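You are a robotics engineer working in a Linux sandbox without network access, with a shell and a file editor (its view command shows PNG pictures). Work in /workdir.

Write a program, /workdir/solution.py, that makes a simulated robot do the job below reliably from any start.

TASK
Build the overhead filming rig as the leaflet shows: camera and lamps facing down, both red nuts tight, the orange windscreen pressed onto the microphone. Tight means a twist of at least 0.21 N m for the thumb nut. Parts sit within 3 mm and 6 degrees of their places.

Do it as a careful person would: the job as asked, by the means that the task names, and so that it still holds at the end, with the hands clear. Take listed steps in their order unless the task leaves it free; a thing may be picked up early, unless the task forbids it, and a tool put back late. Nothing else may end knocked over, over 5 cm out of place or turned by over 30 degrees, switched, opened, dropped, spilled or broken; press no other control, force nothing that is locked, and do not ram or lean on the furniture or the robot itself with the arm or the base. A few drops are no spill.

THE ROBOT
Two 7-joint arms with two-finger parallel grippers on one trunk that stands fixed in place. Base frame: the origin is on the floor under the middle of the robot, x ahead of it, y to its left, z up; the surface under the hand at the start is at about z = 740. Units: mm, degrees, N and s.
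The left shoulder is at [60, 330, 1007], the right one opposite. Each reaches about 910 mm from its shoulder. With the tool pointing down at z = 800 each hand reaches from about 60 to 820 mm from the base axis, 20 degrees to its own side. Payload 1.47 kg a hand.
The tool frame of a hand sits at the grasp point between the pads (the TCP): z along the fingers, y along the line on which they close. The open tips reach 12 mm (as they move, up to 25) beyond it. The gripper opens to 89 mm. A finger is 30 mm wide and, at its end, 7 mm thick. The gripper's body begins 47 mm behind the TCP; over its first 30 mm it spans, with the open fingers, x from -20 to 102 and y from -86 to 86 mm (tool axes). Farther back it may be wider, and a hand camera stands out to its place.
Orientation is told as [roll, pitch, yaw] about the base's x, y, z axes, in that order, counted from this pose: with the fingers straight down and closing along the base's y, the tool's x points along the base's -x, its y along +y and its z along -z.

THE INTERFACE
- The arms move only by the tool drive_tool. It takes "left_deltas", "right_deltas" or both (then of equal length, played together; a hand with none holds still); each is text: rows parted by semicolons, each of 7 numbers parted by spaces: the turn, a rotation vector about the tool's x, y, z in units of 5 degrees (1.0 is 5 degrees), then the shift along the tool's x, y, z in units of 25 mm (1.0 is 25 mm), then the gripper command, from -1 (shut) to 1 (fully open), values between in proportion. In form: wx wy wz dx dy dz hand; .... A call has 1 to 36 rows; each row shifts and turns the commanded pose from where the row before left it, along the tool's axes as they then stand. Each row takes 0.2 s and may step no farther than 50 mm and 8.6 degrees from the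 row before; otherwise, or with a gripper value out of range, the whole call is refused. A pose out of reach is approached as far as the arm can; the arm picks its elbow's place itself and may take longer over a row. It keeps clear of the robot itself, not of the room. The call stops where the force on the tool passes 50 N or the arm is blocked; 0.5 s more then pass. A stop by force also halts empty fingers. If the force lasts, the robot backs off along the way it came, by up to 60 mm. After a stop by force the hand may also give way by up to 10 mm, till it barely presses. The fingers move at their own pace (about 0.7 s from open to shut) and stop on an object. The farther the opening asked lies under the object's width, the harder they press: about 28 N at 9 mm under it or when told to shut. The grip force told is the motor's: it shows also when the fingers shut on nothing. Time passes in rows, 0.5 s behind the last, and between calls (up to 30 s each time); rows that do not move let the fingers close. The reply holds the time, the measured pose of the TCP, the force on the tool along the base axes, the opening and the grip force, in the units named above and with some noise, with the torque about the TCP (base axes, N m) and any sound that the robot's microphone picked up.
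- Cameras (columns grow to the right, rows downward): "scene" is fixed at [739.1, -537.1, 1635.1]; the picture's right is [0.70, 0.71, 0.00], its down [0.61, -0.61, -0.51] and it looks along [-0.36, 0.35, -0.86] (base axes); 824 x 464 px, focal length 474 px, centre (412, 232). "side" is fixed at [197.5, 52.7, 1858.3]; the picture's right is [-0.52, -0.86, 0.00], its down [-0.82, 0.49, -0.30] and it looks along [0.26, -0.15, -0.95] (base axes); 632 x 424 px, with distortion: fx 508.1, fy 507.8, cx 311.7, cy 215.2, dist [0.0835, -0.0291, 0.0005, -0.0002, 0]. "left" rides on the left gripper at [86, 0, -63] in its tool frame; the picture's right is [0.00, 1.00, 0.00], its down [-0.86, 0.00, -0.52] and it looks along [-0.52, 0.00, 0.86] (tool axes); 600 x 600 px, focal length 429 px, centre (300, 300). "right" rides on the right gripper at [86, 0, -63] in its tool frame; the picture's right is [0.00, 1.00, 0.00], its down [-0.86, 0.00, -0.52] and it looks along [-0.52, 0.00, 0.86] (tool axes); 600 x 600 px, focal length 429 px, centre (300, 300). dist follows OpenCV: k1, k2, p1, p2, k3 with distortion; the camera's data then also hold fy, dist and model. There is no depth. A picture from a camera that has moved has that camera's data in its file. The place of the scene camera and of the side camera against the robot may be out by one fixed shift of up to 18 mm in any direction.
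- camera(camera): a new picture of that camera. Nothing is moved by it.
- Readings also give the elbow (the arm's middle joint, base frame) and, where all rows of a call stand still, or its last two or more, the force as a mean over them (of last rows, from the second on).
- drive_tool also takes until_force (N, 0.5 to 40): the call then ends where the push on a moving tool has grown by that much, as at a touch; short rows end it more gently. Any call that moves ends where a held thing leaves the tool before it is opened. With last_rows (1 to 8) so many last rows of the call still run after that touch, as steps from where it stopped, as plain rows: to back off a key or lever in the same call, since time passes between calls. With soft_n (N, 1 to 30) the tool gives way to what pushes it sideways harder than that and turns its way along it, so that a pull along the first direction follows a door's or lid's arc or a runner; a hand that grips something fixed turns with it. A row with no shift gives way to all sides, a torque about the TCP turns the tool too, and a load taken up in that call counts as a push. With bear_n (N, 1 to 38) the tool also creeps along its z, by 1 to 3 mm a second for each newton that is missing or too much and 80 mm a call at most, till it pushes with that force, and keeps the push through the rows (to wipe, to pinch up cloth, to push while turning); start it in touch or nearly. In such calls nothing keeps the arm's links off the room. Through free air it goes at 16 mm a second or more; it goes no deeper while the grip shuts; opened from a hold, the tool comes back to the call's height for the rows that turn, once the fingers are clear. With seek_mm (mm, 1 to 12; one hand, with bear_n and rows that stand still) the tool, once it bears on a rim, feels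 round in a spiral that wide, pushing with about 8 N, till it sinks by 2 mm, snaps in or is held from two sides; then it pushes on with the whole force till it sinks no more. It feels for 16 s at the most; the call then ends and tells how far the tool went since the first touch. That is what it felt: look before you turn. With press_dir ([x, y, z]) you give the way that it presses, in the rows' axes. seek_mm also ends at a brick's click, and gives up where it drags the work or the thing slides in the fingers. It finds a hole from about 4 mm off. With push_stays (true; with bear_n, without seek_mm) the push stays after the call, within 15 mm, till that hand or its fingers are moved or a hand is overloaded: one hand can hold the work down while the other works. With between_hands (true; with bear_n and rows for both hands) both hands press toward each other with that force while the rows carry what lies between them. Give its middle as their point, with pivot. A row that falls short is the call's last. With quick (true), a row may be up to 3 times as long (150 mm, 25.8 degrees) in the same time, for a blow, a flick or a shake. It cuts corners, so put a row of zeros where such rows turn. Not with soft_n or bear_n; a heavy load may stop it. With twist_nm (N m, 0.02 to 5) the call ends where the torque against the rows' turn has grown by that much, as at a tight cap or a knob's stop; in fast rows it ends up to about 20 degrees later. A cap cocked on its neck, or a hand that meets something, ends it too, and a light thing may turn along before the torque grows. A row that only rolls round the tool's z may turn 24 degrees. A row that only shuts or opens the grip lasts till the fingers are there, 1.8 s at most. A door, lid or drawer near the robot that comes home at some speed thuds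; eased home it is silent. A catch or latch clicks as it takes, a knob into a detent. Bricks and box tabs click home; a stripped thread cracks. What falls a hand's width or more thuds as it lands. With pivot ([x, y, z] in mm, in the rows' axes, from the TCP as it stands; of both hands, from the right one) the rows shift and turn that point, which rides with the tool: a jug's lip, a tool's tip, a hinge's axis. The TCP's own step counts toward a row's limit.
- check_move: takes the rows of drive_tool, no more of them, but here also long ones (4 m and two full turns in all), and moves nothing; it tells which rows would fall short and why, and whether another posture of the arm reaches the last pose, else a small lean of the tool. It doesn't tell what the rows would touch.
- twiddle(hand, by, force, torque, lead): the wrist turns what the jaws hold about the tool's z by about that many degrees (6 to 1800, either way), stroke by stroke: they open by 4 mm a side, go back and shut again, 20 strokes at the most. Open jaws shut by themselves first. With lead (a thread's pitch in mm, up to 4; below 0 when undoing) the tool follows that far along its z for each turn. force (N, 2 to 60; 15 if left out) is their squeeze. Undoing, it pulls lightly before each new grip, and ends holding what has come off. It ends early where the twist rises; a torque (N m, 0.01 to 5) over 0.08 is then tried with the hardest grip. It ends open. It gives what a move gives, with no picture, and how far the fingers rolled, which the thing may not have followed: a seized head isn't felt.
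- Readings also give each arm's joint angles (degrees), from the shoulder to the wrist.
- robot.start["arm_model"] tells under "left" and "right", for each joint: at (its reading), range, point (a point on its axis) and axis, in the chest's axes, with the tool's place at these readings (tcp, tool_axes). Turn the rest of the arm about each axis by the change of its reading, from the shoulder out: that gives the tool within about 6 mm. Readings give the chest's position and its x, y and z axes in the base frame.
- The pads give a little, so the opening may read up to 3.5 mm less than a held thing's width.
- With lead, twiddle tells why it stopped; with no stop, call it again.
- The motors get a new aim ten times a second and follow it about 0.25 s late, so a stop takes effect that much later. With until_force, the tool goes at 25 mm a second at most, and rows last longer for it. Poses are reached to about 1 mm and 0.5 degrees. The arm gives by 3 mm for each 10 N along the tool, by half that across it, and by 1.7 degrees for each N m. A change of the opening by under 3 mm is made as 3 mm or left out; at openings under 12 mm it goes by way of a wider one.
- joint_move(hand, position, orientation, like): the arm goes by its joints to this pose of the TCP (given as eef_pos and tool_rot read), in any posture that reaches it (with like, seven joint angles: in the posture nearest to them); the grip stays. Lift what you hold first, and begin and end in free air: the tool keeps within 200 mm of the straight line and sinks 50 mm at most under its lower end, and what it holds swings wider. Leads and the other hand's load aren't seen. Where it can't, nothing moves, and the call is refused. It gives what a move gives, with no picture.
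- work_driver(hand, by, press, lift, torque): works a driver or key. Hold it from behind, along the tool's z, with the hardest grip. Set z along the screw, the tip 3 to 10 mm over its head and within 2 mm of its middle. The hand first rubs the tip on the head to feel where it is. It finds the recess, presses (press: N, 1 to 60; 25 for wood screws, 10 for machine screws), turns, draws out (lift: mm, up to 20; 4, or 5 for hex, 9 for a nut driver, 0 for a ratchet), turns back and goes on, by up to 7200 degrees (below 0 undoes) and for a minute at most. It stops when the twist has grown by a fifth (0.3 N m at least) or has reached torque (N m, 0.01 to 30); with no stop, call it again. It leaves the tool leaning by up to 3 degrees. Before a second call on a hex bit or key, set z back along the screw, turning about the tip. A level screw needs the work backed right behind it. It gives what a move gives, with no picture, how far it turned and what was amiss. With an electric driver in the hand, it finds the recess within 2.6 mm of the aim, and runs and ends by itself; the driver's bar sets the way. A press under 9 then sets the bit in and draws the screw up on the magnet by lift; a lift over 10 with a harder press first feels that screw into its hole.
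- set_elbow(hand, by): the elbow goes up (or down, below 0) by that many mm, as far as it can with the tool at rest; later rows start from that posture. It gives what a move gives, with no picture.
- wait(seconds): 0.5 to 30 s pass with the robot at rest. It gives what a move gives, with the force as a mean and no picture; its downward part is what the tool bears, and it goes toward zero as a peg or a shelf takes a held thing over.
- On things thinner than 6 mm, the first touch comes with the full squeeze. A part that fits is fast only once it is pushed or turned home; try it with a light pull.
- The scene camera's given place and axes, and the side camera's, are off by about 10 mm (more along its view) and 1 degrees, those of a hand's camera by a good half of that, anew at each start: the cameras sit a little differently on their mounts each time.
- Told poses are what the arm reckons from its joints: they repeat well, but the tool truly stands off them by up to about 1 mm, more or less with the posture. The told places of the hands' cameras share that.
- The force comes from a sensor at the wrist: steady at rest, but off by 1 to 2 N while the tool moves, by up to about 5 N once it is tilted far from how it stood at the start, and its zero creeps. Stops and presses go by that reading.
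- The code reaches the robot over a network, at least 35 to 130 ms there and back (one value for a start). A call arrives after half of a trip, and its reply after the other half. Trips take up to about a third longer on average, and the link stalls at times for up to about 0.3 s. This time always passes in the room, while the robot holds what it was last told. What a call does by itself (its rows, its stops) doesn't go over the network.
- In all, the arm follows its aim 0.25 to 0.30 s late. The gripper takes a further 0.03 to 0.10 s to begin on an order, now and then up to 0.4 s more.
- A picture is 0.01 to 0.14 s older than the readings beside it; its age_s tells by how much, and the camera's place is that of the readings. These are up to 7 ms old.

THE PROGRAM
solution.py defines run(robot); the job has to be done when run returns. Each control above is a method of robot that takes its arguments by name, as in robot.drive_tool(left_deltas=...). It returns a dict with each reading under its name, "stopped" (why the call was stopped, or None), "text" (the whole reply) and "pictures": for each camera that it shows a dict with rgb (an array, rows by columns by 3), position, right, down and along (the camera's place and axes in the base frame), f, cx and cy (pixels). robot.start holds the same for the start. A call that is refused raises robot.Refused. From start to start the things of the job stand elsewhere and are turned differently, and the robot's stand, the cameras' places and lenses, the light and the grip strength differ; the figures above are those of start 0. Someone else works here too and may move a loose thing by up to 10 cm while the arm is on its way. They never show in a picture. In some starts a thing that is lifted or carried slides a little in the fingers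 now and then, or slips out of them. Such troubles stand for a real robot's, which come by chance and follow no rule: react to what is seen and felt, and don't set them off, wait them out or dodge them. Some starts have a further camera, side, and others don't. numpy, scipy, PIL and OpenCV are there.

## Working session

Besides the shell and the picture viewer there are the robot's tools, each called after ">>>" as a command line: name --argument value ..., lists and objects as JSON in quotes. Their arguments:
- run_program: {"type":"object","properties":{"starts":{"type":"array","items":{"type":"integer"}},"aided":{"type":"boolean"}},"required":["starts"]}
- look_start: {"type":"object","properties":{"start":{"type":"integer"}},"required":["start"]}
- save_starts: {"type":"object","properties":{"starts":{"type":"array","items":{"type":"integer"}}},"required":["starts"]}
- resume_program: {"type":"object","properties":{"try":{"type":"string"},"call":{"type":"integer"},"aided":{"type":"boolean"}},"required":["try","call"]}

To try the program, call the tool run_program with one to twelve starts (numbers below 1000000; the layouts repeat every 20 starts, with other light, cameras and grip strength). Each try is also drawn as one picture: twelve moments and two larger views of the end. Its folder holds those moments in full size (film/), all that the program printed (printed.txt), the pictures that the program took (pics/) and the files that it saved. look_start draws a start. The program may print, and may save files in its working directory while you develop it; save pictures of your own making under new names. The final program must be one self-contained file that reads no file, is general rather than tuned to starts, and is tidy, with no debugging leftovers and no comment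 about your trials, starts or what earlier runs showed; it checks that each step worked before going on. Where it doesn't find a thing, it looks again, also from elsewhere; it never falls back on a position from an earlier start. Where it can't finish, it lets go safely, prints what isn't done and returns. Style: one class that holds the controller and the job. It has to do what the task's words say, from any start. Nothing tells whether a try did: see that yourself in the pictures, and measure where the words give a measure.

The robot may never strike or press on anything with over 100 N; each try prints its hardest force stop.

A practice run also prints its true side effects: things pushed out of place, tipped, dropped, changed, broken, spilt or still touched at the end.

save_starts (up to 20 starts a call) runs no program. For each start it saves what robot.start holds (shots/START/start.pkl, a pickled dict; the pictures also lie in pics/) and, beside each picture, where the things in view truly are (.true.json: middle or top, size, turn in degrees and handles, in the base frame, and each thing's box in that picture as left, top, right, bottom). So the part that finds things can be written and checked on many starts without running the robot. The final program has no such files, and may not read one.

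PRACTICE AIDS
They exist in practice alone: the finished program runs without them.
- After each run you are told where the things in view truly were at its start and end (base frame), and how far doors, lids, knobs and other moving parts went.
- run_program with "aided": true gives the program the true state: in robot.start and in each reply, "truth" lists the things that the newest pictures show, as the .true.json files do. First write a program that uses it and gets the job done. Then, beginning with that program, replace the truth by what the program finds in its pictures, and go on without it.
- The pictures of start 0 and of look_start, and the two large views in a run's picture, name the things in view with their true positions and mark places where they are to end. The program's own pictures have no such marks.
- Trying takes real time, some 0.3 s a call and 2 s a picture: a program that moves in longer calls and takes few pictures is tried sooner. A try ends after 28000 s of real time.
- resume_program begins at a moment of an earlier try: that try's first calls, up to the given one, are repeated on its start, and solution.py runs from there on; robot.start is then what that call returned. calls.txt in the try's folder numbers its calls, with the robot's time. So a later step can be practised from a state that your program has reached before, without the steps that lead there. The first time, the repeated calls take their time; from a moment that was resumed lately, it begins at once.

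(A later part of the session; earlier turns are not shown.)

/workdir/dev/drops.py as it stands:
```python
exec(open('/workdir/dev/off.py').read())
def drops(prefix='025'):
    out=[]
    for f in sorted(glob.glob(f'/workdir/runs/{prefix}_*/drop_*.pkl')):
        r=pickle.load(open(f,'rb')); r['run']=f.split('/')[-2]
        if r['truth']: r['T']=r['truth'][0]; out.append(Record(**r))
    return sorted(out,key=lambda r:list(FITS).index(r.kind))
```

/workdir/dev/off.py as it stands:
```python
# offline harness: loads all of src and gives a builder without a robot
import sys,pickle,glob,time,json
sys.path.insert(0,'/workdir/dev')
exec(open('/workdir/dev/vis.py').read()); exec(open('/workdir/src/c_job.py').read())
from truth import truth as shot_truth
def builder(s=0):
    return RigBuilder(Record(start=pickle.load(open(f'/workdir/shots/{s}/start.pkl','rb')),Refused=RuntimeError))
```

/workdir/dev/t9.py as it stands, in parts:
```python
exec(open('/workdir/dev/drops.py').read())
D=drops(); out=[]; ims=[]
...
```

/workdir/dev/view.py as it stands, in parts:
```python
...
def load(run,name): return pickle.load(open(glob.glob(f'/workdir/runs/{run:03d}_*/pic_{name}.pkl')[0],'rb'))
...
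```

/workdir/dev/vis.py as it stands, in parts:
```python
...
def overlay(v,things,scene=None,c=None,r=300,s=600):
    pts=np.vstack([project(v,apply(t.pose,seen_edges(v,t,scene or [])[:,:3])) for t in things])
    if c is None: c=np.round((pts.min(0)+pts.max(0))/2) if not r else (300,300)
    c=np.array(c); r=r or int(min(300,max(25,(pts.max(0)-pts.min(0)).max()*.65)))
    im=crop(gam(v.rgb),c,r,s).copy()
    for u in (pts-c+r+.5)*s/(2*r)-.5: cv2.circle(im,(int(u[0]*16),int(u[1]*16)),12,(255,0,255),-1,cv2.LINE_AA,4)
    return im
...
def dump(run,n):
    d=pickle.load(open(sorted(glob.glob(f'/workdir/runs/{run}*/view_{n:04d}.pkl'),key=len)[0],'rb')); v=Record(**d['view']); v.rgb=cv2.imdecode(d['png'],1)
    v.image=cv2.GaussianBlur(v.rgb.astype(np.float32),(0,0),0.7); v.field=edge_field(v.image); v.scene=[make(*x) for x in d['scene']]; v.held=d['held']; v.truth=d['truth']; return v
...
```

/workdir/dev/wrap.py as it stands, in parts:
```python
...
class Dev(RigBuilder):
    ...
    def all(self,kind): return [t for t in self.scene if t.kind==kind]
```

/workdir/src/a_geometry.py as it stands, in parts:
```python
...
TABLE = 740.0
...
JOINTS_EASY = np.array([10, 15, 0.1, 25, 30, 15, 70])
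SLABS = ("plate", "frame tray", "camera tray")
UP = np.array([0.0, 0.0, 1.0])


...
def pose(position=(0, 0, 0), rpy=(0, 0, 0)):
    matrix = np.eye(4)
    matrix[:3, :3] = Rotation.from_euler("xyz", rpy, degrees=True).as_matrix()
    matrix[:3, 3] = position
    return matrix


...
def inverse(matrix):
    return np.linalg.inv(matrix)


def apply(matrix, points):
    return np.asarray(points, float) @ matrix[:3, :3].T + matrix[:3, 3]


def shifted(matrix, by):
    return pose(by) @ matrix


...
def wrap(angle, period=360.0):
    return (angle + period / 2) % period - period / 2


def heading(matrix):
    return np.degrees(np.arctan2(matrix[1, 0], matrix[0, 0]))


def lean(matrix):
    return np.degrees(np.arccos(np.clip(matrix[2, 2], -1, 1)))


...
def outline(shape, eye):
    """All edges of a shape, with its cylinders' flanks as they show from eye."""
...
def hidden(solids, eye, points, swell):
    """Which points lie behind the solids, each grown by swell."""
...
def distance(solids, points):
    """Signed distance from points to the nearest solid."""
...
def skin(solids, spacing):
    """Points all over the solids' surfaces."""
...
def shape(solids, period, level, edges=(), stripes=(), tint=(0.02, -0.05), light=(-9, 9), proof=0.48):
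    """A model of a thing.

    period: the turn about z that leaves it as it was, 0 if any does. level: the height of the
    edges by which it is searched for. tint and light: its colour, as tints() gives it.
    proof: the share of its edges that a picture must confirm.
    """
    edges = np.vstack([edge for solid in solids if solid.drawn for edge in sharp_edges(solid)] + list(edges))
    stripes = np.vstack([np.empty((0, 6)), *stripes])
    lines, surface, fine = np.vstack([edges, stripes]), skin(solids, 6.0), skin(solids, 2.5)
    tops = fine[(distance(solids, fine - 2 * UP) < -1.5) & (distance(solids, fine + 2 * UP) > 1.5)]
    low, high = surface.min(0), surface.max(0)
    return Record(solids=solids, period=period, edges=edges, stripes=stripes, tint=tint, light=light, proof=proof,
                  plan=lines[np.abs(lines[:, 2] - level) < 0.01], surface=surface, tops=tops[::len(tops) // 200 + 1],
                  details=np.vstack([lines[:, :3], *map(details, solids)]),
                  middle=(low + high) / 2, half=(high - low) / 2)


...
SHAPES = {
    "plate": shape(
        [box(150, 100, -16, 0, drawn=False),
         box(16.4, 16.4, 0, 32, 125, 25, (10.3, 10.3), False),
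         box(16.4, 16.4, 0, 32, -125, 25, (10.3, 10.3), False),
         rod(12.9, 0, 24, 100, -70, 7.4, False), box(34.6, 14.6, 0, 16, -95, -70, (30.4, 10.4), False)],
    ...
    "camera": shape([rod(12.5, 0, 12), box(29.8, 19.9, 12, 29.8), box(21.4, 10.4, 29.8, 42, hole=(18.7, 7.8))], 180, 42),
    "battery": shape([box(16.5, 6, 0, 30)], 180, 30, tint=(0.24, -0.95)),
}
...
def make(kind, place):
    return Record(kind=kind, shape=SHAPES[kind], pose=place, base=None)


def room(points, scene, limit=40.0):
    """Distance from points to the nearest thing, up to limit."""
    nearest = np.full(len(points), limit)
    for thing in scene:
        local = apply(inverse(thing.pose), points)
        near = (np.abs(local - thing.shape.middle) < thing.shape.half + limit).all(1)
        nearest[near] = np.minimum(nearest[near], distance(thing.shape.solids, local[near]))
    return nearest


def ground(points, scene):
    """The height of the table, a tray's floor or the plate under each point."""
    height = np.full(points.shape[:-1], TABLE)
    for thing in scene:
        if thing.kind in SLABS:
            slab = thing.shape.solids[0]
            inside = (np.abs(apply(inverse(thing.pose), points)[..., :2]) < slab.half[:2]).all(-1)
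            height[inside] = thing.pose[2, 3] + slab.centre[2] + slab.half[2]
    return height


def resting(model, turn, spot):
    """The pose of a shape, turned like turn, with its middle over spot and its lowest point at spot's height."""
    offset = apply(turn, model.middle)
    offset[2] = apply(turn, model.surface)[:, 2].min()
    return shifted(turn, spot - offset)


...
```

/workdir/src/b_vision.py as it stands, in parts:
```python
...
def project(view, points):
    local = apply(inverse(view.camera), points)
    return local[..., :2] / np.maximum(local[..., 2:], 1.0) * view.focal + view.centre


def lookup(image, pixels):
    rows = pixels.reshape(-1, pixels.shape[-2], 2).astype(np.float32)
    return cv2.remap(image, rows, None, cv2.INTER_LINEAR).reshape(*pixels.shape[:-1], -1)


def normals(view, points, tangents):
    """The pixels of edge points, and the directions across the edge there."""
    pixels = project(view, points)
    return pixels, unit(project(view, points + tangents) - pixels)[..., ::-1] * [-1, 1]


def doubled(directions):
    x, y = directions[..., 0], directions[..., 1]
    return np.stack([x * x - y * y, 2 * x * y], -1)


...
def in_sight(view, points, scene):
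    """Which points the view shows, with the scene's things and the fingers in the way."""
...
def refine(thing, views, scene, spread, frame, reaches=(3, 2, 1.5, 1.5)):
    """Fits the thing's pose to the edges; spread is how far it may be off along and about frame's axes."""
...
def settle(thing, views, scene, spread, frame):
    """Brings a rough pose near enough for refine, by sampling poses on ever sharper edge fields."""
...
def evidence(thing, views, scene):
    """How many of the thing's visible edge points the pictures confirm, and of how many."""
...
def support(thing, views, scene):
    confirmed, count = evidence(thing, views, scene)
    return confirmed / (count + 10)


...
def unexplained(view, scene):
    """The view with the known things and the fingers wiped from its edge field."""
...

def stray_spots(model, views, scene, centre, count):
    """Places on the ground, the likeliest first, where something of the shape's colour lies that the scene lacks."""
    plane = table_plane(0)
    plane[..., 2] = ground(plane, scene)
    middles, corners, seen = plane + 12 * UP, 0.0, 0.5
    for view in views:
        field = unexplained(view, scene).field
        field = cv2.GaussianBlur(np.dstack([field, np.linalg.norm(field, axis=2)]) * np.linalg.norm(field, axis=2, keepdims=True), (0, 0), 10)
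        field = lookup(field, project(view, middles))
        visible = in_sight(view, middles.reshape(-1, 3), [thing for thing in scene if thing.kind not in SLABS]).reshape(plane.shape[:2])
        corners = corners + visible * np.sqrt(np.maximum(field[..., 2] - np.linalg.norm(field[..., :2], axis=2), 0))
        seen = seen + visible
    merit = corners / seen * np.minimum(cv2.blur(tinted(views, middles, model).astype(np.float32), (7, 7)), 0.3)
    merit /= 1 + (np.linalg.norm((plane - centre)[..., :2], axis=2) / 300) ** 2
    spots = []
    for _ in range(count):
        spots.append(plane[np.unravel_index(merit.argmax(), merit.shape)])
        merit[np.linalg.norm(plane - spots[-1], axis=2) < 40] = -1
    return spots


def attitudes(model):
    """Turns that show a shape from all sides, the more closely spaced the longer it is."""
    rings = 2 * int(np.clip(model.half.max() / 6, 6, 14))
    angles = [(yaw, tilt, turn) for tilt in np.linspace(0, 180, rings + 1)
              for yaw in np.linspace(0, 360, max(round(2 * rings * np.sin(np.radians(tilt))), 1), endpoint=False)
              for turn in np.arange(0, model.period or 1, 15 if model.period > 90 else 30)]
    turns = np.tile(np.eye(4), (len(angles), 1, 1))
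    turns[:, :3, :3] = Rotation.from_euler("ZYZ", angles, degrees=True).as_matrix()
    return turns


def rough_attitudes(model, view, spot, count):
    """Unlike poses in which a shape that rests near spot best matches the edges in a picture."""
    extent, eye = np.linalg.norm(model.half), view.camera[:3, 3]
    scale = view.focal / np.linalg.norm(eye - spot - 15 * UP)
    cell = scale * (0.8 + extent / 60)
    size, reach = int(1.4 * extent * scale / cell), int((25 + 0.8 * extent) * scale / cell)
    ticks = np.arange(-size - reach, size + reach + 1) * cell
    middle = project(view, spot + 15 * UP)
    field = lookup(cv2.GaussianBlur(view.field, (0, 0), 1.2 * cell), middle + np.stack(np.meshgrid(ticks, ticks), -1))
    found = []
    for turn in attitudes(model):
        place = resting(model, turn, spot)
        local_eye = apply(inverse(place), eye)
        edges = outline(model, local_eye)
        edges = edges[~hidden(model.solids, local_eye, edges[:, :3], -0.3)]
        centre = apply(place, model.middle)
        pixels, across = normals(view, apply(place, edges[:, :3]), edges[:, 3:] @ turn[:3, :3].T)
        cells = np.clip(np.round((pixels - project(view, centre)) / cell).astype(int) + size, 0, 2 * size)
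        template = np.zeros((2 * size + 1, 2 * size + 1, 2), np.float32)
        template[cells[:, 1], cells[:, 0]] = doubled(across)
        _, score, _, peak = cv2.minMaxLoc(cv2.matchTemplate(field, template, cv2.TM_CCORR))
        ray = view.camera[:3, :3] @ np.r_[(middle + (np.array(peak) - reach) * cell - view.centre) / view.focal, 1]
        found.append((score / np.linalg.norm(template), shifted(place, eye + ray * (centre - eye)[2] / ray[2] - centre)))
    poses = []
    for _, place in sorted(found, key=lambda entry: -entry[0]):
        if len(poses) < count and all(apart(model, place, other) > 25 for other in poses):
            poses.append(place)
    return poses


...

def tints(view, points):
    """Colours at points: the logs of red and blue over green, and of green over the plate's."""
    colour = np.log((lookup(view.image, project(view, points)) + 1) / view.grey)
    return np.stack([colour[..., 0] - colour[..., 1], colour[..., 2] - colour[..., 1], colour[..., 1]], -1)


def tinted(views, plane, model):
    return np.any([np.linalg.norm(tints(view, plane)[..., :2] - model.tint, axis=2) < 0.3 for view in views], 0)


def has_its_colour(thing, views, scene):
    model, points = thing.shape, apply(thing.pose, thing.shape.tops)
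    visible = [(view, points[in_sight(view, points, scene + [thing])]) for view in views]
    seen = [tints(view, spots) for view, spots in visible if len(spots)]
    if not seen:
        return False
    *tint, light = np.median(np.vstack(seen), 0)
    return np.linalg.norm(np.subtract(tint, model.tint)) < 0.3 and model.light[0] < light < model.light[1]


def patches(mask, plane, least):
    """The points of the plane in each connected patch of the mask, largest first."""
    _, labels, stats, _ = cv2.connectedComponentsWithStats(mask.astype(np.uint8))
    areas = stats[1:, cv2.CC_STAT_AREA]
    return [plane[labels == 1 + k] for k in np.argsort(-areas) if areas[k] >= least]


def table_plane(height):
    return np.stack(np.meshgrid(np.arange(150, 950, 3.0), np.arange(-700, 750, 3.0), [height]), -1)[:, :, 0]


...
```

```bash
cd /workdir && python3 - <<'EOF'
p='src/a_geometry.py'; s=open(p).read()
s=s.replace('''    lines, surface, fine = np.vstack([edges, stripes]), skin(solids, 6.0), skin(solids, 2.5)
    tops = fine[(distance(solids, fine - 2 * UP) < -1.5) & (distance(solids, fine + 2 * UP) > 1.5)]
''','''    lines, surface = np.vstack([edges, stripes]), skin(solids, 6.0)
''')
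s=s.replace('''surface=surface, tops=tops[::len(tops) // 200 + 1],
''','''surface=surface, fine=skin(solids, 2.5),
''')
s=s.replace('''def room(points, scene, limit=40.0):''','''def middle_of(thing):
    return apply(thing.pose, thing.shape.middle)


def upper_side(thing):
    """Points on the faces of a thing that look up."""
    solids, points, up = thing.shape.solids, thing.shape.fine, thing.pose[2, :3]
    points = points[(distance(solids, points - 2 * up) < -1.5) & (distance(solids, points + 2 * up) > 1.5)]
    return apply(thing.pose, points[::len(points) // 200 + 1])


def room(points, scene, limit=40.0):''')
a=s.index('def ground('); b=s.index('def resting(')
s=s[:a]+'''def ground(points, scene):
    """The points, each let down onto the table, a tray's floor, the plate or the bridge."""
    landed = points * [1, 1, 0] + TABLE * UP
    for thing in scene:
        if thing.kind in SLABS:
            slab = thing.shape.solids[0]
            local = apply(inverse(thing.pose), points)
            over = (np.abs(local[..., :2]) < slab.half[:2]).all(-1) & (local[..., 2] > 0)
            landed[over, 2] = np.maximum(landed[over, 2], thing.pose[2, 3] + slab.centre[2] + slab.half[2])
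    return landed


'''+s[b:]
s=s.replace('SLABS = ("plate", "frame tray", "camera tray")','SLABS = ("plate", "frame tray", "camera tray", "bridge")')
open(p,'w').write(s)

p='src/b_vision.py'; s=open(p).read()
a=s.index('def stray_spots('); b=s.index('def attitudes(')
s=s[:a]+'''def stray_spots(model, views, scene, centre, count):
    """Places, the likeliest first, where something of the shape's colour rests that the scene lacks."""
    plane = ground(np.vstack([table_plane(TABLE + 60), table_plane(TABLE + 400)]), scene)
    middles, corners, sightings = plane + 12 * UP, 0.0, 0.5
    for view in views:
        field = unexplained(view, scene).field
        strength = np.linalg.norm(field, axis=2, keepdims=True)
        field = lookup(cv2.GaussianBlur(np.dstack([field, strength]) * strength, (0, 0), 10), project(view, middles))
        visible = in_sight(view, middles.reshape(-1, 3), scene).reshape(plane.shape[:2])
        corners = corners + visible * np.sqrt(np.maximum(field[..., 2] - np.linalg.norm(field[..., :2], axis=2), 0))
        sightings = sightings + visible
    merit = corners / sightings * np.minimum(cv2.blur(tinted(views, middles, model).astype(np.float32), (7, 7)), 0.3)
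    merit /= 1 + (np.linalg.norm((plane - centre)[..., :2], axis=2) / 300) ** 2
    spots = []
    while len(spots) < count and merit.max() > 0:
        spots.append(plane[np.unravel_index(merit.argmax(), merit.shape)])
        merit[np.linalg.norm(plane - spots[-1], axis=2) < 40] = 0
    return spots


'''+s[b:]
a=s.index('def rough_attitudes('); b=s.index('def tints(')
s=s[:a]+'''def rough_attitudes(kind, view, spot, count):
    """Unlike poses in which a part that rests near spot best matches the edges in a picture."""
    model, eye = SHAPES[kind], view.camera[:3, 3]
    extent, scale = np.linalg.norm(model.half), view.focal / np.linalg.norm(eye - spot - 15 * UP)
    cell = scale * (0.8 + extent / 60)
    size, reach = int(1.4 * extent * scale / cell), int((20 + 0.9 * extent) * scale / cell)
    ticks = np.arange(-size - reach, size + reach + 1) * cell
    middle = project(view, spot + 15 * UP)
    field = lookup(cv2.GaussianBlur(view.field, (0, 0), 1.2 * cell), middle + np.stack(np.meshgrid(ticks, ticks), -1))
    found = []
    for turn in attitudes(model):
        place = resting(model, turn, spot)
        local_eye, centre = apply(inverse(place), eye), apply(place, model.middle)
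        edges = np.vstack([outline(model, local_eye), model.stripes])
        edges = edges[~hidden(model.solids, local_eye, edges[:, :3], -0.3)]
        pixels, across = normals(view, apply(place, edges[:, :3]), edges[:, 3:] @ turn[:3, :3].T)
        cells = np.clip(np.round((pixels - project(view, centre)) / cell).astype(int) + size, 0, 2 * size)
        template = np.zeros((2 * size + 1, 2 * size + 1, 2), np.float32)
        template[cells[:, 1], cells[:, 0]] = doubled(across)
        _, score, _, peak = cv2.minMaxLoc(cv2.matchTemplate(field, template, cv2.TM_CCORR))
        ray = view.camera[:3, :3] @ np.r_[(middle + (np.array(peak) - reach) * cell - view.centre) / view.focal, 1]
        place = shifted(place, eye + ray * (centre - eye)[2] / ray[2] - centre)
        found.append((score / np.linalg.norm(template), place))
    poses = []
    for _, place in sorted(found, key=lambda entry: -entry[0]):
        if len(poses) < count and all(apart(model, place, other) > 25 for other in poses):
            poses.append(place)
    return poses


def apart(model, first, second):
    """The angle between two attitudes of a shape, leaving out the turns that make no difference."""
    change = inverse(first) @ second
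    return max(lean(change), abs(wrap(heading(change), model.period)) if model.period else 0)


def fitted(kind, place, views, scene, spread):
    """A thing of this kind, fitted to the pictures from a rough pose."""
    thing = make(kind, place)
    settle(thing, views, scene, spread, place @ pose(thing.shape.middle))
    refine(thing, views, scene, np.minimum(spread, 3), thing.pose @ pose(thing.shape.middle))
    return thing


def believable(thing, views, scene):
    """Whether the thing has its colour and leaves the known things their room."""
    overlap = np.mean(room(apply(thing.pose, thing.shape.surface), scene) < -2.5)
    taken = np.mean(room(upper_side(thing) - 3 * UP, scene) < -1)
    return overlap < 0.05 and taken < 0.3 and has_its_colour(thing, views, scene)


def stray_part(kind, views, scene, spot, guesses=()):
    """The part that best explains the pictures round spot, in whatever attitude; None if none does."""
    model = SHAPES[kind]
    spread = np.repeat([3.0, min(7.0, 250 / model.half.max())], 3)
    wiped = [unexplained(view, scene) for view in views]

    def best_of(places):
        trials = [fitted(kind, place, views, scene, spread) for place in places]
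        trials = [trial for trial in trials if believable(trial, views, scene)]
        return max(trials, key=lambda trial: np.dot(evidence(trial, wiped, scene), (1, -0.25)), default=None)

    clear = [view for view in wiped if in_sight(view, np.array([spot + 15 * UP]), scene)[0]]
    clear.sort(key=lambda view: np.linalg.norm(project(view, spot) - view.centre))
    part = best_of([*guesses, *(place for view in clear[:2] for place in rough_attitudes(kind, view, spot, 6))])
    flips = [(0, 0, 0), (180, 0, 0)] + [(0, 90, 0), (0, -90, 0)] * (model.period == 180)
    return part and best_of([part.pose @ pose(model.middle, flip) @ pose(-model.middle) for flip in flips])


'''+s[b:]
s=s.replace("model, points = thing.shape, apply(thing.pose, thing.shape.tops)","model, points = thing.shape, upper_side(thing)")
open(p,'w').write(s)
EOF
cat > dev/t6.py <<'EOF'
exec(open('/workdir/dev/drops.py').read())
from multiprocessing import Pool
cv2.setNumThreads(1)
D=drops(); far=sys.argv[1]=='far'
def one(i):
    r=D[i]
    if len(r.near)<2 or r.kind=='bridge': return None
    V=[dump(r.run,n) for n in (r.far if far else r.near)]
    if r.kind=='post' and not far: return None
    scene=V[0].scene; c=np.array(r.T['centre']); rng=np.random.default_rng(i)
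    if far: spot=min(stray_spots(SHAPES[r.kind],V,scene,r.at,16),key=lambda s:np.linalg.norm(s-c))
    else: spot=ground(np.array([c+np.r_[rng.uniform(-8,8,2),0]]),scene)[0]
    t=time.time(); th=stray_part(r.kind,V,scene,spot); t=time.time()-t
    if not th: return f"{i}:{r.kind[:4]} NONE",None
    s=support(th,V,scene); e=middle_of(th)-c; dl=lean(th.pose)-r.T['tilt']
    if r.kind=='battery': dl=min(dl,180-lean(th.pose)-r.T['tilt'],key=abs)
    v=min(V,key=lambda v:np.linalg.norm(project(v,c)-300)); bad=np.linalg.norm(e)>4 or abs(dl)>6
    im=overlay(v,[th],scene,r=0,s=200); cv2.putText(im,f"{i} {s:.2f} {dl:.0f}",(2,12),0,.45,(255,255,0),1)
    return f"{i}{r.kind[:3]} {s:.2f}"+(f" BAD e{np.linalg.norm(e):.0f} dt{dl:.0f} {t:.0f}s" if bad else ''),im if bad else None
idx=[int(a) for a in sys.argv[2:]] or range(len(D))
with Pool(2) as p: R=p.map(one,idx,1)
R=[x for x in R if x]; print(' | '.join(x[0] for x in R)); ims=[x[1] for x in R if x[1] is not None]
while len(ims)%7: ims.append(ims[0]*0)
if ims: cv2.imwrite(f'/workdir/v/{sys.argv[1]}.png',np.vstack([np.hstack(ims[i:i+7]) for i in range(0,len(ims),7)])[...,::-1])
EOF
export OMP_NUM_THREADS=1; time python3 dev/t6.py near; time python3 dev/t6.py far
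```

```text
0mic 0.61 | 1mic 0.53 | 2mic 0.70 | 3mic 0.55 | 4mic 0.66 | 5mic 0.64 | 6rec 0.53 | 7rec 0.54 BAD e11 dt-4 11s | 9rec 0.65 | 10rec 0.70 | 11win 0.58 | 12win 0.64 | 13win 0.63 | 15win 0.71 | 16win 0.52 | 29nut 0.62 | 30nut 0.67 | 32nut 0.41 BAD e11 dt-47 2s | 33nut 0.70 | 34nut 0.62 | 35nut 0.55 BAD e4 dt-1 3s | 36nut 0.70 | 37:diff NONE | 38dif 0.71 | 39:diff NONE | 40dif 0.33 BAD e10 dt149 3s | 41dif 0.46 BAD e15 dt152 3s | 42dif 0.71 | 43dif 0.77 | 44dif 0.69 | 45dif 0.68 | 46dif 0.45 BAD e12 dt150 3s | 47lam 0.56 | 48lam 0.60 | 49lam 0.53 | 50lam 0.67 | 51lam 0.72 | 52lam 0.58 BAD e4 dt14 3s | 53lam 0.60 | 54lam 0.54 BAD e4 dt16 3s | 55lam 0.44 BAD e15 dt1 3s | 56lam 0.56 BAD e55 dt47 3s | 58cam 0.69 | 59cam 0.80 | 60cam 0.80 | 61cam 0.69 | 62cam 0.53 | 63:batt NONE | 64bat 0.67 | 65bat 0.60 | 66bat 0.65 BAD e10 dt-10 8s | 67bat 0.78 | 68bat 0.67
0mic 0.45 | 1mic 0.41 BAD e4 dt-9 5s | 2mic 0.16 BAD e133 dt24 4s | 3mic 0.16 BAD e22 dt104 5s | 4mic 0.52 | 5mic 0.55 | 6rec 0.67 | 7rec 0.58 | 9rec 0.63 | 10rec 0.70 | 11win 0.59 BAD e4 dt65 4s | 12win 0.82 BAD e8 dt178 4s | 13win 0.54 BAD e4 dt67 4s | 15win 0.70 | 16win 0.59 | 17pos 0.62 | 18pos 0.65 | 20pos 0.64 | 21pos 0.67 BAD e5 dt5 22s | 22pos 0.61 | 23pos 0.27 BAD e67 dt-21 21s | 29nut 0.52 | 30nut 0.70 BAD e2 dt179 4s | 32:nut NONE | 33nut 0.52 | 34nut 0.74 BAD e3 dt8 4s | 35nut 0.74 BAD e1 dt-9 4s | 36nut 0.77 BAD e2 dt8 4s | 37dif 0.53 BAD e16 dt174 4s | 38dif 0.70 | 39:diff NONE | 40dif 0.71 BAD e3 dt10 4s | 41dif 0.74 | 42dif 0.73 | 43dif 0.74 | 44dif 0.69 BAD e40 dt106 4s | 45dif 0.62 | 46dif 0.52 BAD e18 dt167 4s | 47lam 0.30 BAD e10 dt-32 5s | 48:lamp NONE | 49lam 0.32 BAD e4 dt-8 5s | 50lam 0.55 BAD e2 dt-9 5s | 51lam 0.66 | 52:lamp NONE | 53lam 0.66 | 54:lamp NONE | 55lam 0.43 BAD e15 dt1 5s |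 56lam 0.59 BAD e4 dt-12 5s | 58cam 0.23 BAD e31 dt79 15s | 59cam 0.74 | 60cam 0.72 | 61cam 0.60 | 62cam 0.58 | 63:batt NONE | 64:batt NONE | 65bat 0.78 | 66:batt NONE | 67bat 0.73 | 68bat 0.68
numpy/_core/fromnumeric.py:3860: RuntimeWarning: Mean of empty slice.
  return _methods._mean(a, axis=axis, dtype=dtype,
numpy/_core/_methods.py:144: RuntimeWarning: invalid value encountered in scalar divide
  ret = ret.dtype.type(ret / rcount)
numpy/_core/fromnumeric.py:3860: RuntimeWarning: Mean of empty slice.
  return _methods._mean(a, axis=axis, dtype=dtype,
numpy/_core/_methods.py:144: RuntimeWarning: invalid value encountered in scalar divide
  ret = ret.dtype.type(ret / rcount)

real	2m10.121s
user	4m13.389s
sys	0m0.789s
numpy/_core/fromnumeric.py:3860: RuntimeWarning: Mean of empty slice.
  return _methods._mean(a, axis=axis, dtype=dtype,
numpy/_core/_methods.py:144: RuntimeWarning: invalid value encountered in scalar divide
  ret = ret.dtype.type(ret / rcount)
numpy/_core/fromnumeric.py:3860: RuntimeWarning: Mean of empty slice.
  return _methods._mean(a, axis=axis, dtype=dtype,
numpy/_core/_methods.py:144: RuntimeWarning: invalid value encountered in scalar divide
  ret = ret.dtype.type(ret / rcount)

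real	4m41.298s
user	9m11.467s
sys	0m1.384s
```

```bash
cd /workdir && cat > dev/t10.py <<'EOF'
exec(open('/workdir/dev/drops.py').read())
D=drops(); PP=pickle.load(open('v/poses.pkl','rb')); last=None
for i,P in PP.items():
    r=D[i]
    if i in (0,3,5,7,9,17,20,32,47,48,49,55): continue
    th=make(r.kind,P); o=[]
    for ns in (r.near,r.far):
        V=[dump(r.run,n) for n in ns]; scene=V[0].scene; pts=upper_side(th)
        seen=[tints(v,s) for v in V for s in [pts[in_sight(v,pts,scene+[th])]] if len(s)]
        o.append(f"{np.median(np.vstack(seen),0)} q{np.quantile(np.vstack(seen)[:,2],.8):.2f}" if seen else None)
    print(i,r.kind[:4],r.T['tilt'],len(pts),*o,th.shape.tint, 'ov %.2f'%np.mean(room(apply(P, th.shape.surface), scene) < -2.5))
EOF
OMP_NUM_THREADS=1 python3 dev/t10.py
```

```text
1 micr 86 107 [ 0.   -0.02 -0.3 ] q0.04 [ 0.   -0.02 -0.44] q-0.24 (0.02, -0.05) ov 0.00
2 micr 13 9 [-0.   -0.02  0.62] q1.04 [ 0.01 -0.03  0.45] q0.55 (0.02, -0.05) ov 0.00
4 micr 0 9 [ 0.   -0.03  0.51] q0.79 [ 0.02 -0.04  0.34] q0.65 (0.02, -0.05) ov 0.00
6 reco 90 133 [-0.45 -0.36  0.59] q0.68 [-0.46 -0.37  0.53] q0.64 (-0.47, -0.36) ov 0.00
10 reco 0 154 [-0.43 -0.34  0.54] q0.57 [-0.49 -0.38  0.58] q0.59 (-0.47, -0.36) ov 0.00
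11 wind 90 96 [ 0.61 -0.8   0.55] q0.59 [ 0.61 -0.8   0.54] q0.57 (0.63, -0.82) ov 0.00
12 wind 0 33 [ 0.63 -0.84  0.21] q0.25 [ 0.62 -0.82  0.3 ] q0.37 (0.63, -0.82) ov 0.00
13 wind 90 96 [ 0.63 -0.85  0.32] q0.39 [ 0.61 -0.82  0.4 ] q0.47 (0.63, -0.82) ov 0.00
15 wind 0 33 [ 0.64 -0.85  0.32] q0.37 [ 0.63 -0.83  0.39] q0.47 (0.63, -0.82) ov 0.00
16 wind 0 33 [ 0.63 -0.85  0.25] q0.37 [ 0.63 -0.85  0.27] q0.35 (0.63, -0.82) ov 0.00
18 post 90 153 [ 0.01 -0.04  0.78] q0.84 [ 0.01 -0.05  0.68] q0.71 (0.02, -0.05) ov 0.00
21 post 96 151 [ 0.03 -0.05  1.25] q1.32 [ 0.04 -0.04  1.24] q1.27 (0.02, -0.05) ov 0.00
22 post 90 153 [ 0.03 -0.04  0.97] q1.20 [ 0.03 -0.04  0.9 ] q1.00 (0.02, -0.05) ov 0.00
23 post 91 153 [ 0.01 -0.02  0.92] q1.19 [ 0.01 -0.03  0.96] q1.10 (0.02, -0.05) ov 0.00
29 nut 90 50 [ 1.01 -0.16 -0.14] q0.01 [ 0.82 -0.12  0.06] q0.33 (0.95, -0.14) ov 0.00
30 nut 0 100 [ 1.01 -0.15 -0.24] q-0.15 [ 0.72 -0.09  0.09] q0.27 (0.95, -0.14) ov 0.00
33 nut 90 50 [ 0.76 -0.09  0.01] q0.36 [ 0.75 -0.11  0.06] q0.35 (0.95, -0.14) ov 0.00
34 nut 0 100 [ 1.   -0.16 -0.11] q-0.03 [ 1.02 -0.19 -0.19] q-0.13 (0.95, -0.14) ov 0.00
35 nut 180 111 [ 0.98 -0.14 -0.02] q0.13 [ 1.02 -0.17 -0.05] q0.05 (0.95, -0.14) ov 0.00
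36 nut 0 100 [ 1.   -0.16  0.03] q0.08 [ 0.99 -0.16  0.11] q0.15 (0.95, -0.14) ov 0.00
37 diff 0 163 [ 0.05 -0.1   0.16] q1.14 [ 0.05 -0.08  0.36] q0.94 (0.02, -0.05) ov 0.00
38 diff 152 172 [ 0.04 -0.07  0.82] q0.87 [ 0.04 -0.07  0.88] q0.91 (0.02, -0.05) ov 0.00
39 diff 0 163 [ 0.04 -0.11 -0.18] q0.88 [ 0.04 -0.08  0.1 ] q0.76 (0.02, -0.05) ov 0.00
40 diff 0 163 [ 0.05 -0.11  0.23] q0.93 [ 0.04 -0.08  0.48] q1.11 (0.02, -0.05) ov 0.00
41 diff 0 163 [ 0.05 -0.1   0.38] q1.04 [ 0.04 -0.08  0.47] q0.95 (0.02, -0.05) ov 0.00
42 diff 140 163 [ 0.03 -0.07  1.12] q1.13 [ 0.02 -0.06  1.12] q1.15 (0.02, -0.05) ov 0.00
43 diff 180 102 [ 0.05 -0.09  1.05] q1.12 [ 0.05 -0.09  1.04] q1.08 (0.02, -0.05) ov 0.00
44 diff 73 94 [ 0.05 -0.09  1.  ] q1.08 [ 0.05 -0.09  0.95] q1.08 (0.02, -0.05) ov 0.00
45 diff 73 91 [ 0.04 -0.08  1.06] q1.21 [ 0.04 -0.07  1.04] q1.20 (0.02, -0.05) ov 0.00
46 diff 0 163 [ 0.04 -0.09  0.29] q1.28 [ 0.04 -0.08  0.45] q1.13 (0.02, -0.05) ov 0.00
50 lamp 64 51 [ 0.03 -0.04  0.05] q0.71 [ 0.04 -0.06  0.18] q0.50 (0.02, -0.05) ov 0.00
51 lamp 90 144 [ 0.02 -0.03  0.07] q0.76 [ 0.02 -0.03  0.35] q0.63 (0.02, -0.05) ov 0.00
52 lamp 0 113 [-0.    0.   -0.18] q-0.09 [-0.   0.  -0.2] q-0.12 (0.02, -0.05) ov 0.00
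53 lamp 90 144 [ 0.02 -0.03  0.1 ] q0.68 [ 0.03 -0.04  0.37] q0.72 (0.02, -0.05) ov 0.00
54 lamp 0 113 [ 0.01 -0.01 -0.18] q-0.08 [ 0.01 -0.02 -0.32] q-0.23 (0.02, -0.05) ov 0.00
56 lamp 43 107 [-0.01 -0.    0.09] q0.14 [-0.01  0.    0.09] q0.13 (0.02, -0.05) ov 0.00
58 came 1 165 [-0.01  0.01  0.19] q0.43 [-0.    0.    0.29] q0.48 (0.02, -0.05) ov 0.00
59 came 8 167 [-0.01 -0.    0.28] q0.61 [-0.   -0.01  0.47] q0.64 (0.02, -0.05) ov 0.00
60 came 0 165 [-0.01 -0.    0.09] q0.39 [-0.01 -0.    0.14] q0.40 (0.02, -0.05) ov 0.00
61 came 0 165 [ 0.   -0.01  0.25] q0.52 [ 0.   -0.01  0.3 ] q0.50 (0.02, -0.05) ov 0.00
62 came 119 166 [-0.01  0.    0.71] q0.72 [-0.01  0.    0.69] q0.71 (0.02, -0.05) ov 0.00
63 batt 78 143 [ 0.31 -1.15  0.8 ] q0.81 [ 0.31 -1.2   0.83] q0.86 (0.24, -0.95) ov 0.03
64 batt 75 143 [ 0.27 -0.8   0.71] q0.75 [ 0.28 -0.95  0.63] q0.66 (0.24, -0.95) ov 0.13
65 batt 90 143 [ 0.26 -1.01  0.99] q1.00 [ 0.16 -0.69  1.09] q1.14 (0.24, -0.95) ov 0.00
66 batt 90 143 [ 0.29 -1.06  0.71] q0.73 [ 0.28 -1.27  0.75] q0.78 (0.24, -0.95) ov 0.11
67 batt 180 52 [ 0.3  -1.08  0.71] q0.77 [ 0.3  -1.09  0.77] q0.81 (0.24, -0.95) ov 0.00
68 batt 90 143 [ 0.28 -1.14  0.76] q0.79 [ 0.28 -1.18  0.71] q0.74 (0.24, -0.95) ov 0.00
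```

View /workdir/v/near.png

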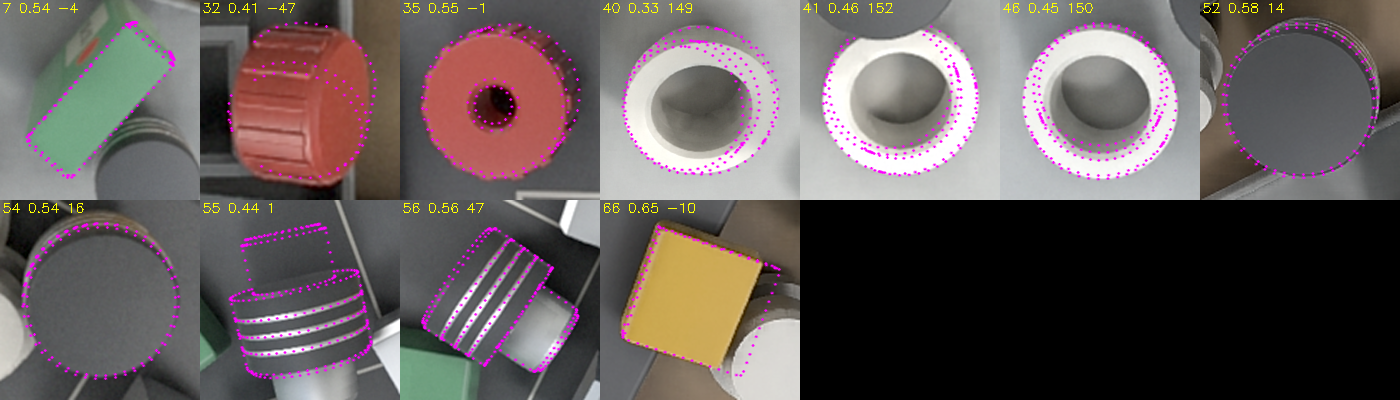

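```bash
cd /workdir && python3 - <<'EOF'
p='src/b_vision.py'; s=open(p).read()
a=s.index('def has_its_colour('); b=s.index('def patches(')
s=s[:a]+'''def has_its_colour(thing, views, scene):
    model, points = thing.shape, upper_side(thing)
    visible = [(view, points[in_sight(view, points, scene + [thing])]) for view in views]
    seen = [tints(view, spots) for view, spots in visible if len(spots)]
    if not seen:
        return False
    seen = np.vstack(seen)
    middling, bright = np.quantile(seen[:, 2], (0.5, 0.8))
    miss = np.linalg.norm(np.median(seen[:, :2], 0) - model.tint)
    return miss < 0.3 + 0.08 * np.linalg.norm(model.tint) and bright > model.light[0] and middling < model.light[1]


'''+s[b:]
s=s.replace('''    taken = np.mean(room(upper_side(thing) - 3 * UP, scene) < -1)
    return overlap < 0.05 and taken < 0.3 and has_its_colour(thing, views, scene)
''','''    return (overlap < 0.05 and has_its_colour(thing, views, scene)
            and np.mean(room(upper_side(thing) - 3 * UP, scene) < -1) < 0.3)
''')
a=s.index('    flips = [(0, 0, 0)'); b=s.index('def tints(')
s=s[:a]+'''    if not part:
        return None
    flips = [(1, (0, 0, 0))] + [(share, (180, 0, 0)) for share in (0.6, 1, 1.4)]
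    flips += [(1, (0, pitch, 0)) for pitch in (-90, 90) if model.period == 180]
    part = best_of([part.pose @ pose(share * model.middle, rpy) @ pose(-share * model.middle) for share, rpy in flips])
    if part and lean(part.pose) < 15:
        standing = fitted(kind, pose(part.pose[:3, 3], (0, 0, heading(part.pose))), views, scene, STANDING)
        part = standing if support(standing, views, scene) > support(part, views, scene) - 0.05 else part
    return part if part and support(part, views, scene) > 0.42 and support(part, wiped, scene) > 0.2 else None


'''+s[b:]
open(p,'w').write(s)
p='src/a_geometry.py'; s=open(p).read()
s=s.replace('tint=(0.24, -0.95)','tint=(0.25, -1.0)').replace('UP = np.array([0.0, 0.0, 1.0])','UP = np.array([0.0, 0.0, 1.0])\nSTANDING = np.array([2.0, 2, 2, 0, 0, 3])')
open(p,'w').write(s)
EOF
export OMP_NUM_THREADS=1; time python3 dev/t6.py near
grep -h "^track" runs/026_*/log.txt | awk '{k=$2" "$3; gsub(/[][,]/,"",$4); gsub(/[][,]/,"",$5); m=($4>$5?$4:$5); n[k]++; if(!(k in lo)||m<lo[k])lo[k]=m; s[k]+=m} END{for(k in n)print k,n[k],"min",lo[k],"mean",s[k]/n[k]}' | sort
```

```text
0mic 0.61 | 1mic 0.53 | 2mic 0.70 | 3mic 0.55 | 4mic 0.66 | 5mic 0.64 | 6rec 0.53 | 7rec 0.54 BAD e11 dt-4 12s | 9rec 0.65 | 10rec 0.69 | 11win 0.58 | 12win 0.64 | 13win 0.63 | 15win 0.71 | 16win 0.53 | 29nut 0.62 | 30nut 0.69 | 32:nut NONE | 33nut 0.70 | 34nut 0.62 | 35nut 0.55 BAD e4 dt-1 3s | 36nut 0.68 | 37dif 0.89 | 38dif 0.71 | 39dif 0.79 | 40dif 0.79 | 41dif 0.84 | 42dif 0.71 | 43dif 0.77 | 44dif 0.69 | 45dif 0.68 | 46dif 0.81 | 47lam 0.56 | 48lam 0.60 | 49lam 0.53 | 50lam 0.67 | 51lam 0.72 | 52lam 0.58 BAD e4 dt14 4s | 53lam 0.60 | 54lam 0.54 BAD e4 dt16 3s | 55lam 0.59 | 56lam 0.56 BAD e55 dt47 3s | 58cam 0.69 | 59cam 0.80 | 60cam 0.80 | 61cam 0.72 | 62cam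 0.53 | 63:batt NONE | 64bat 0.51 BAD e8 dt4 8s | 65bat 0.60 | 66bat 0.65 BAD e10 dt-10 8s | 67bat 0.78 | 68bat 0.67
battery True 9 min 0.71 mean 0.81
bridge False 1 min 0.23 mean 0.23
bridge True 61 min 0.59 mean 0.788689
camera True 18 min 0.59 mean 0.748333
diffuser True 36 min 0.77 mean 0.820833
lamp True 18 min 0.7 mean 0.750556
microphone True 25 min 0.49 mean 0.6896
nut False 5 min 0.01 mean 0.094
nut True 27 min 0.56 mean 0.668889
plate True 149 min 0.53 mean 0.855906
post True 48 min 0.52 mean 0.693125
recorder True 12 min 0.54 mean 0.676667
windscreen False 1 min 0.02 mean 0.02
windscreen True 13 min 0.55 mean 0.641538
real	2m34.041s
user	5m0.019s
sys	0m0.906s
```

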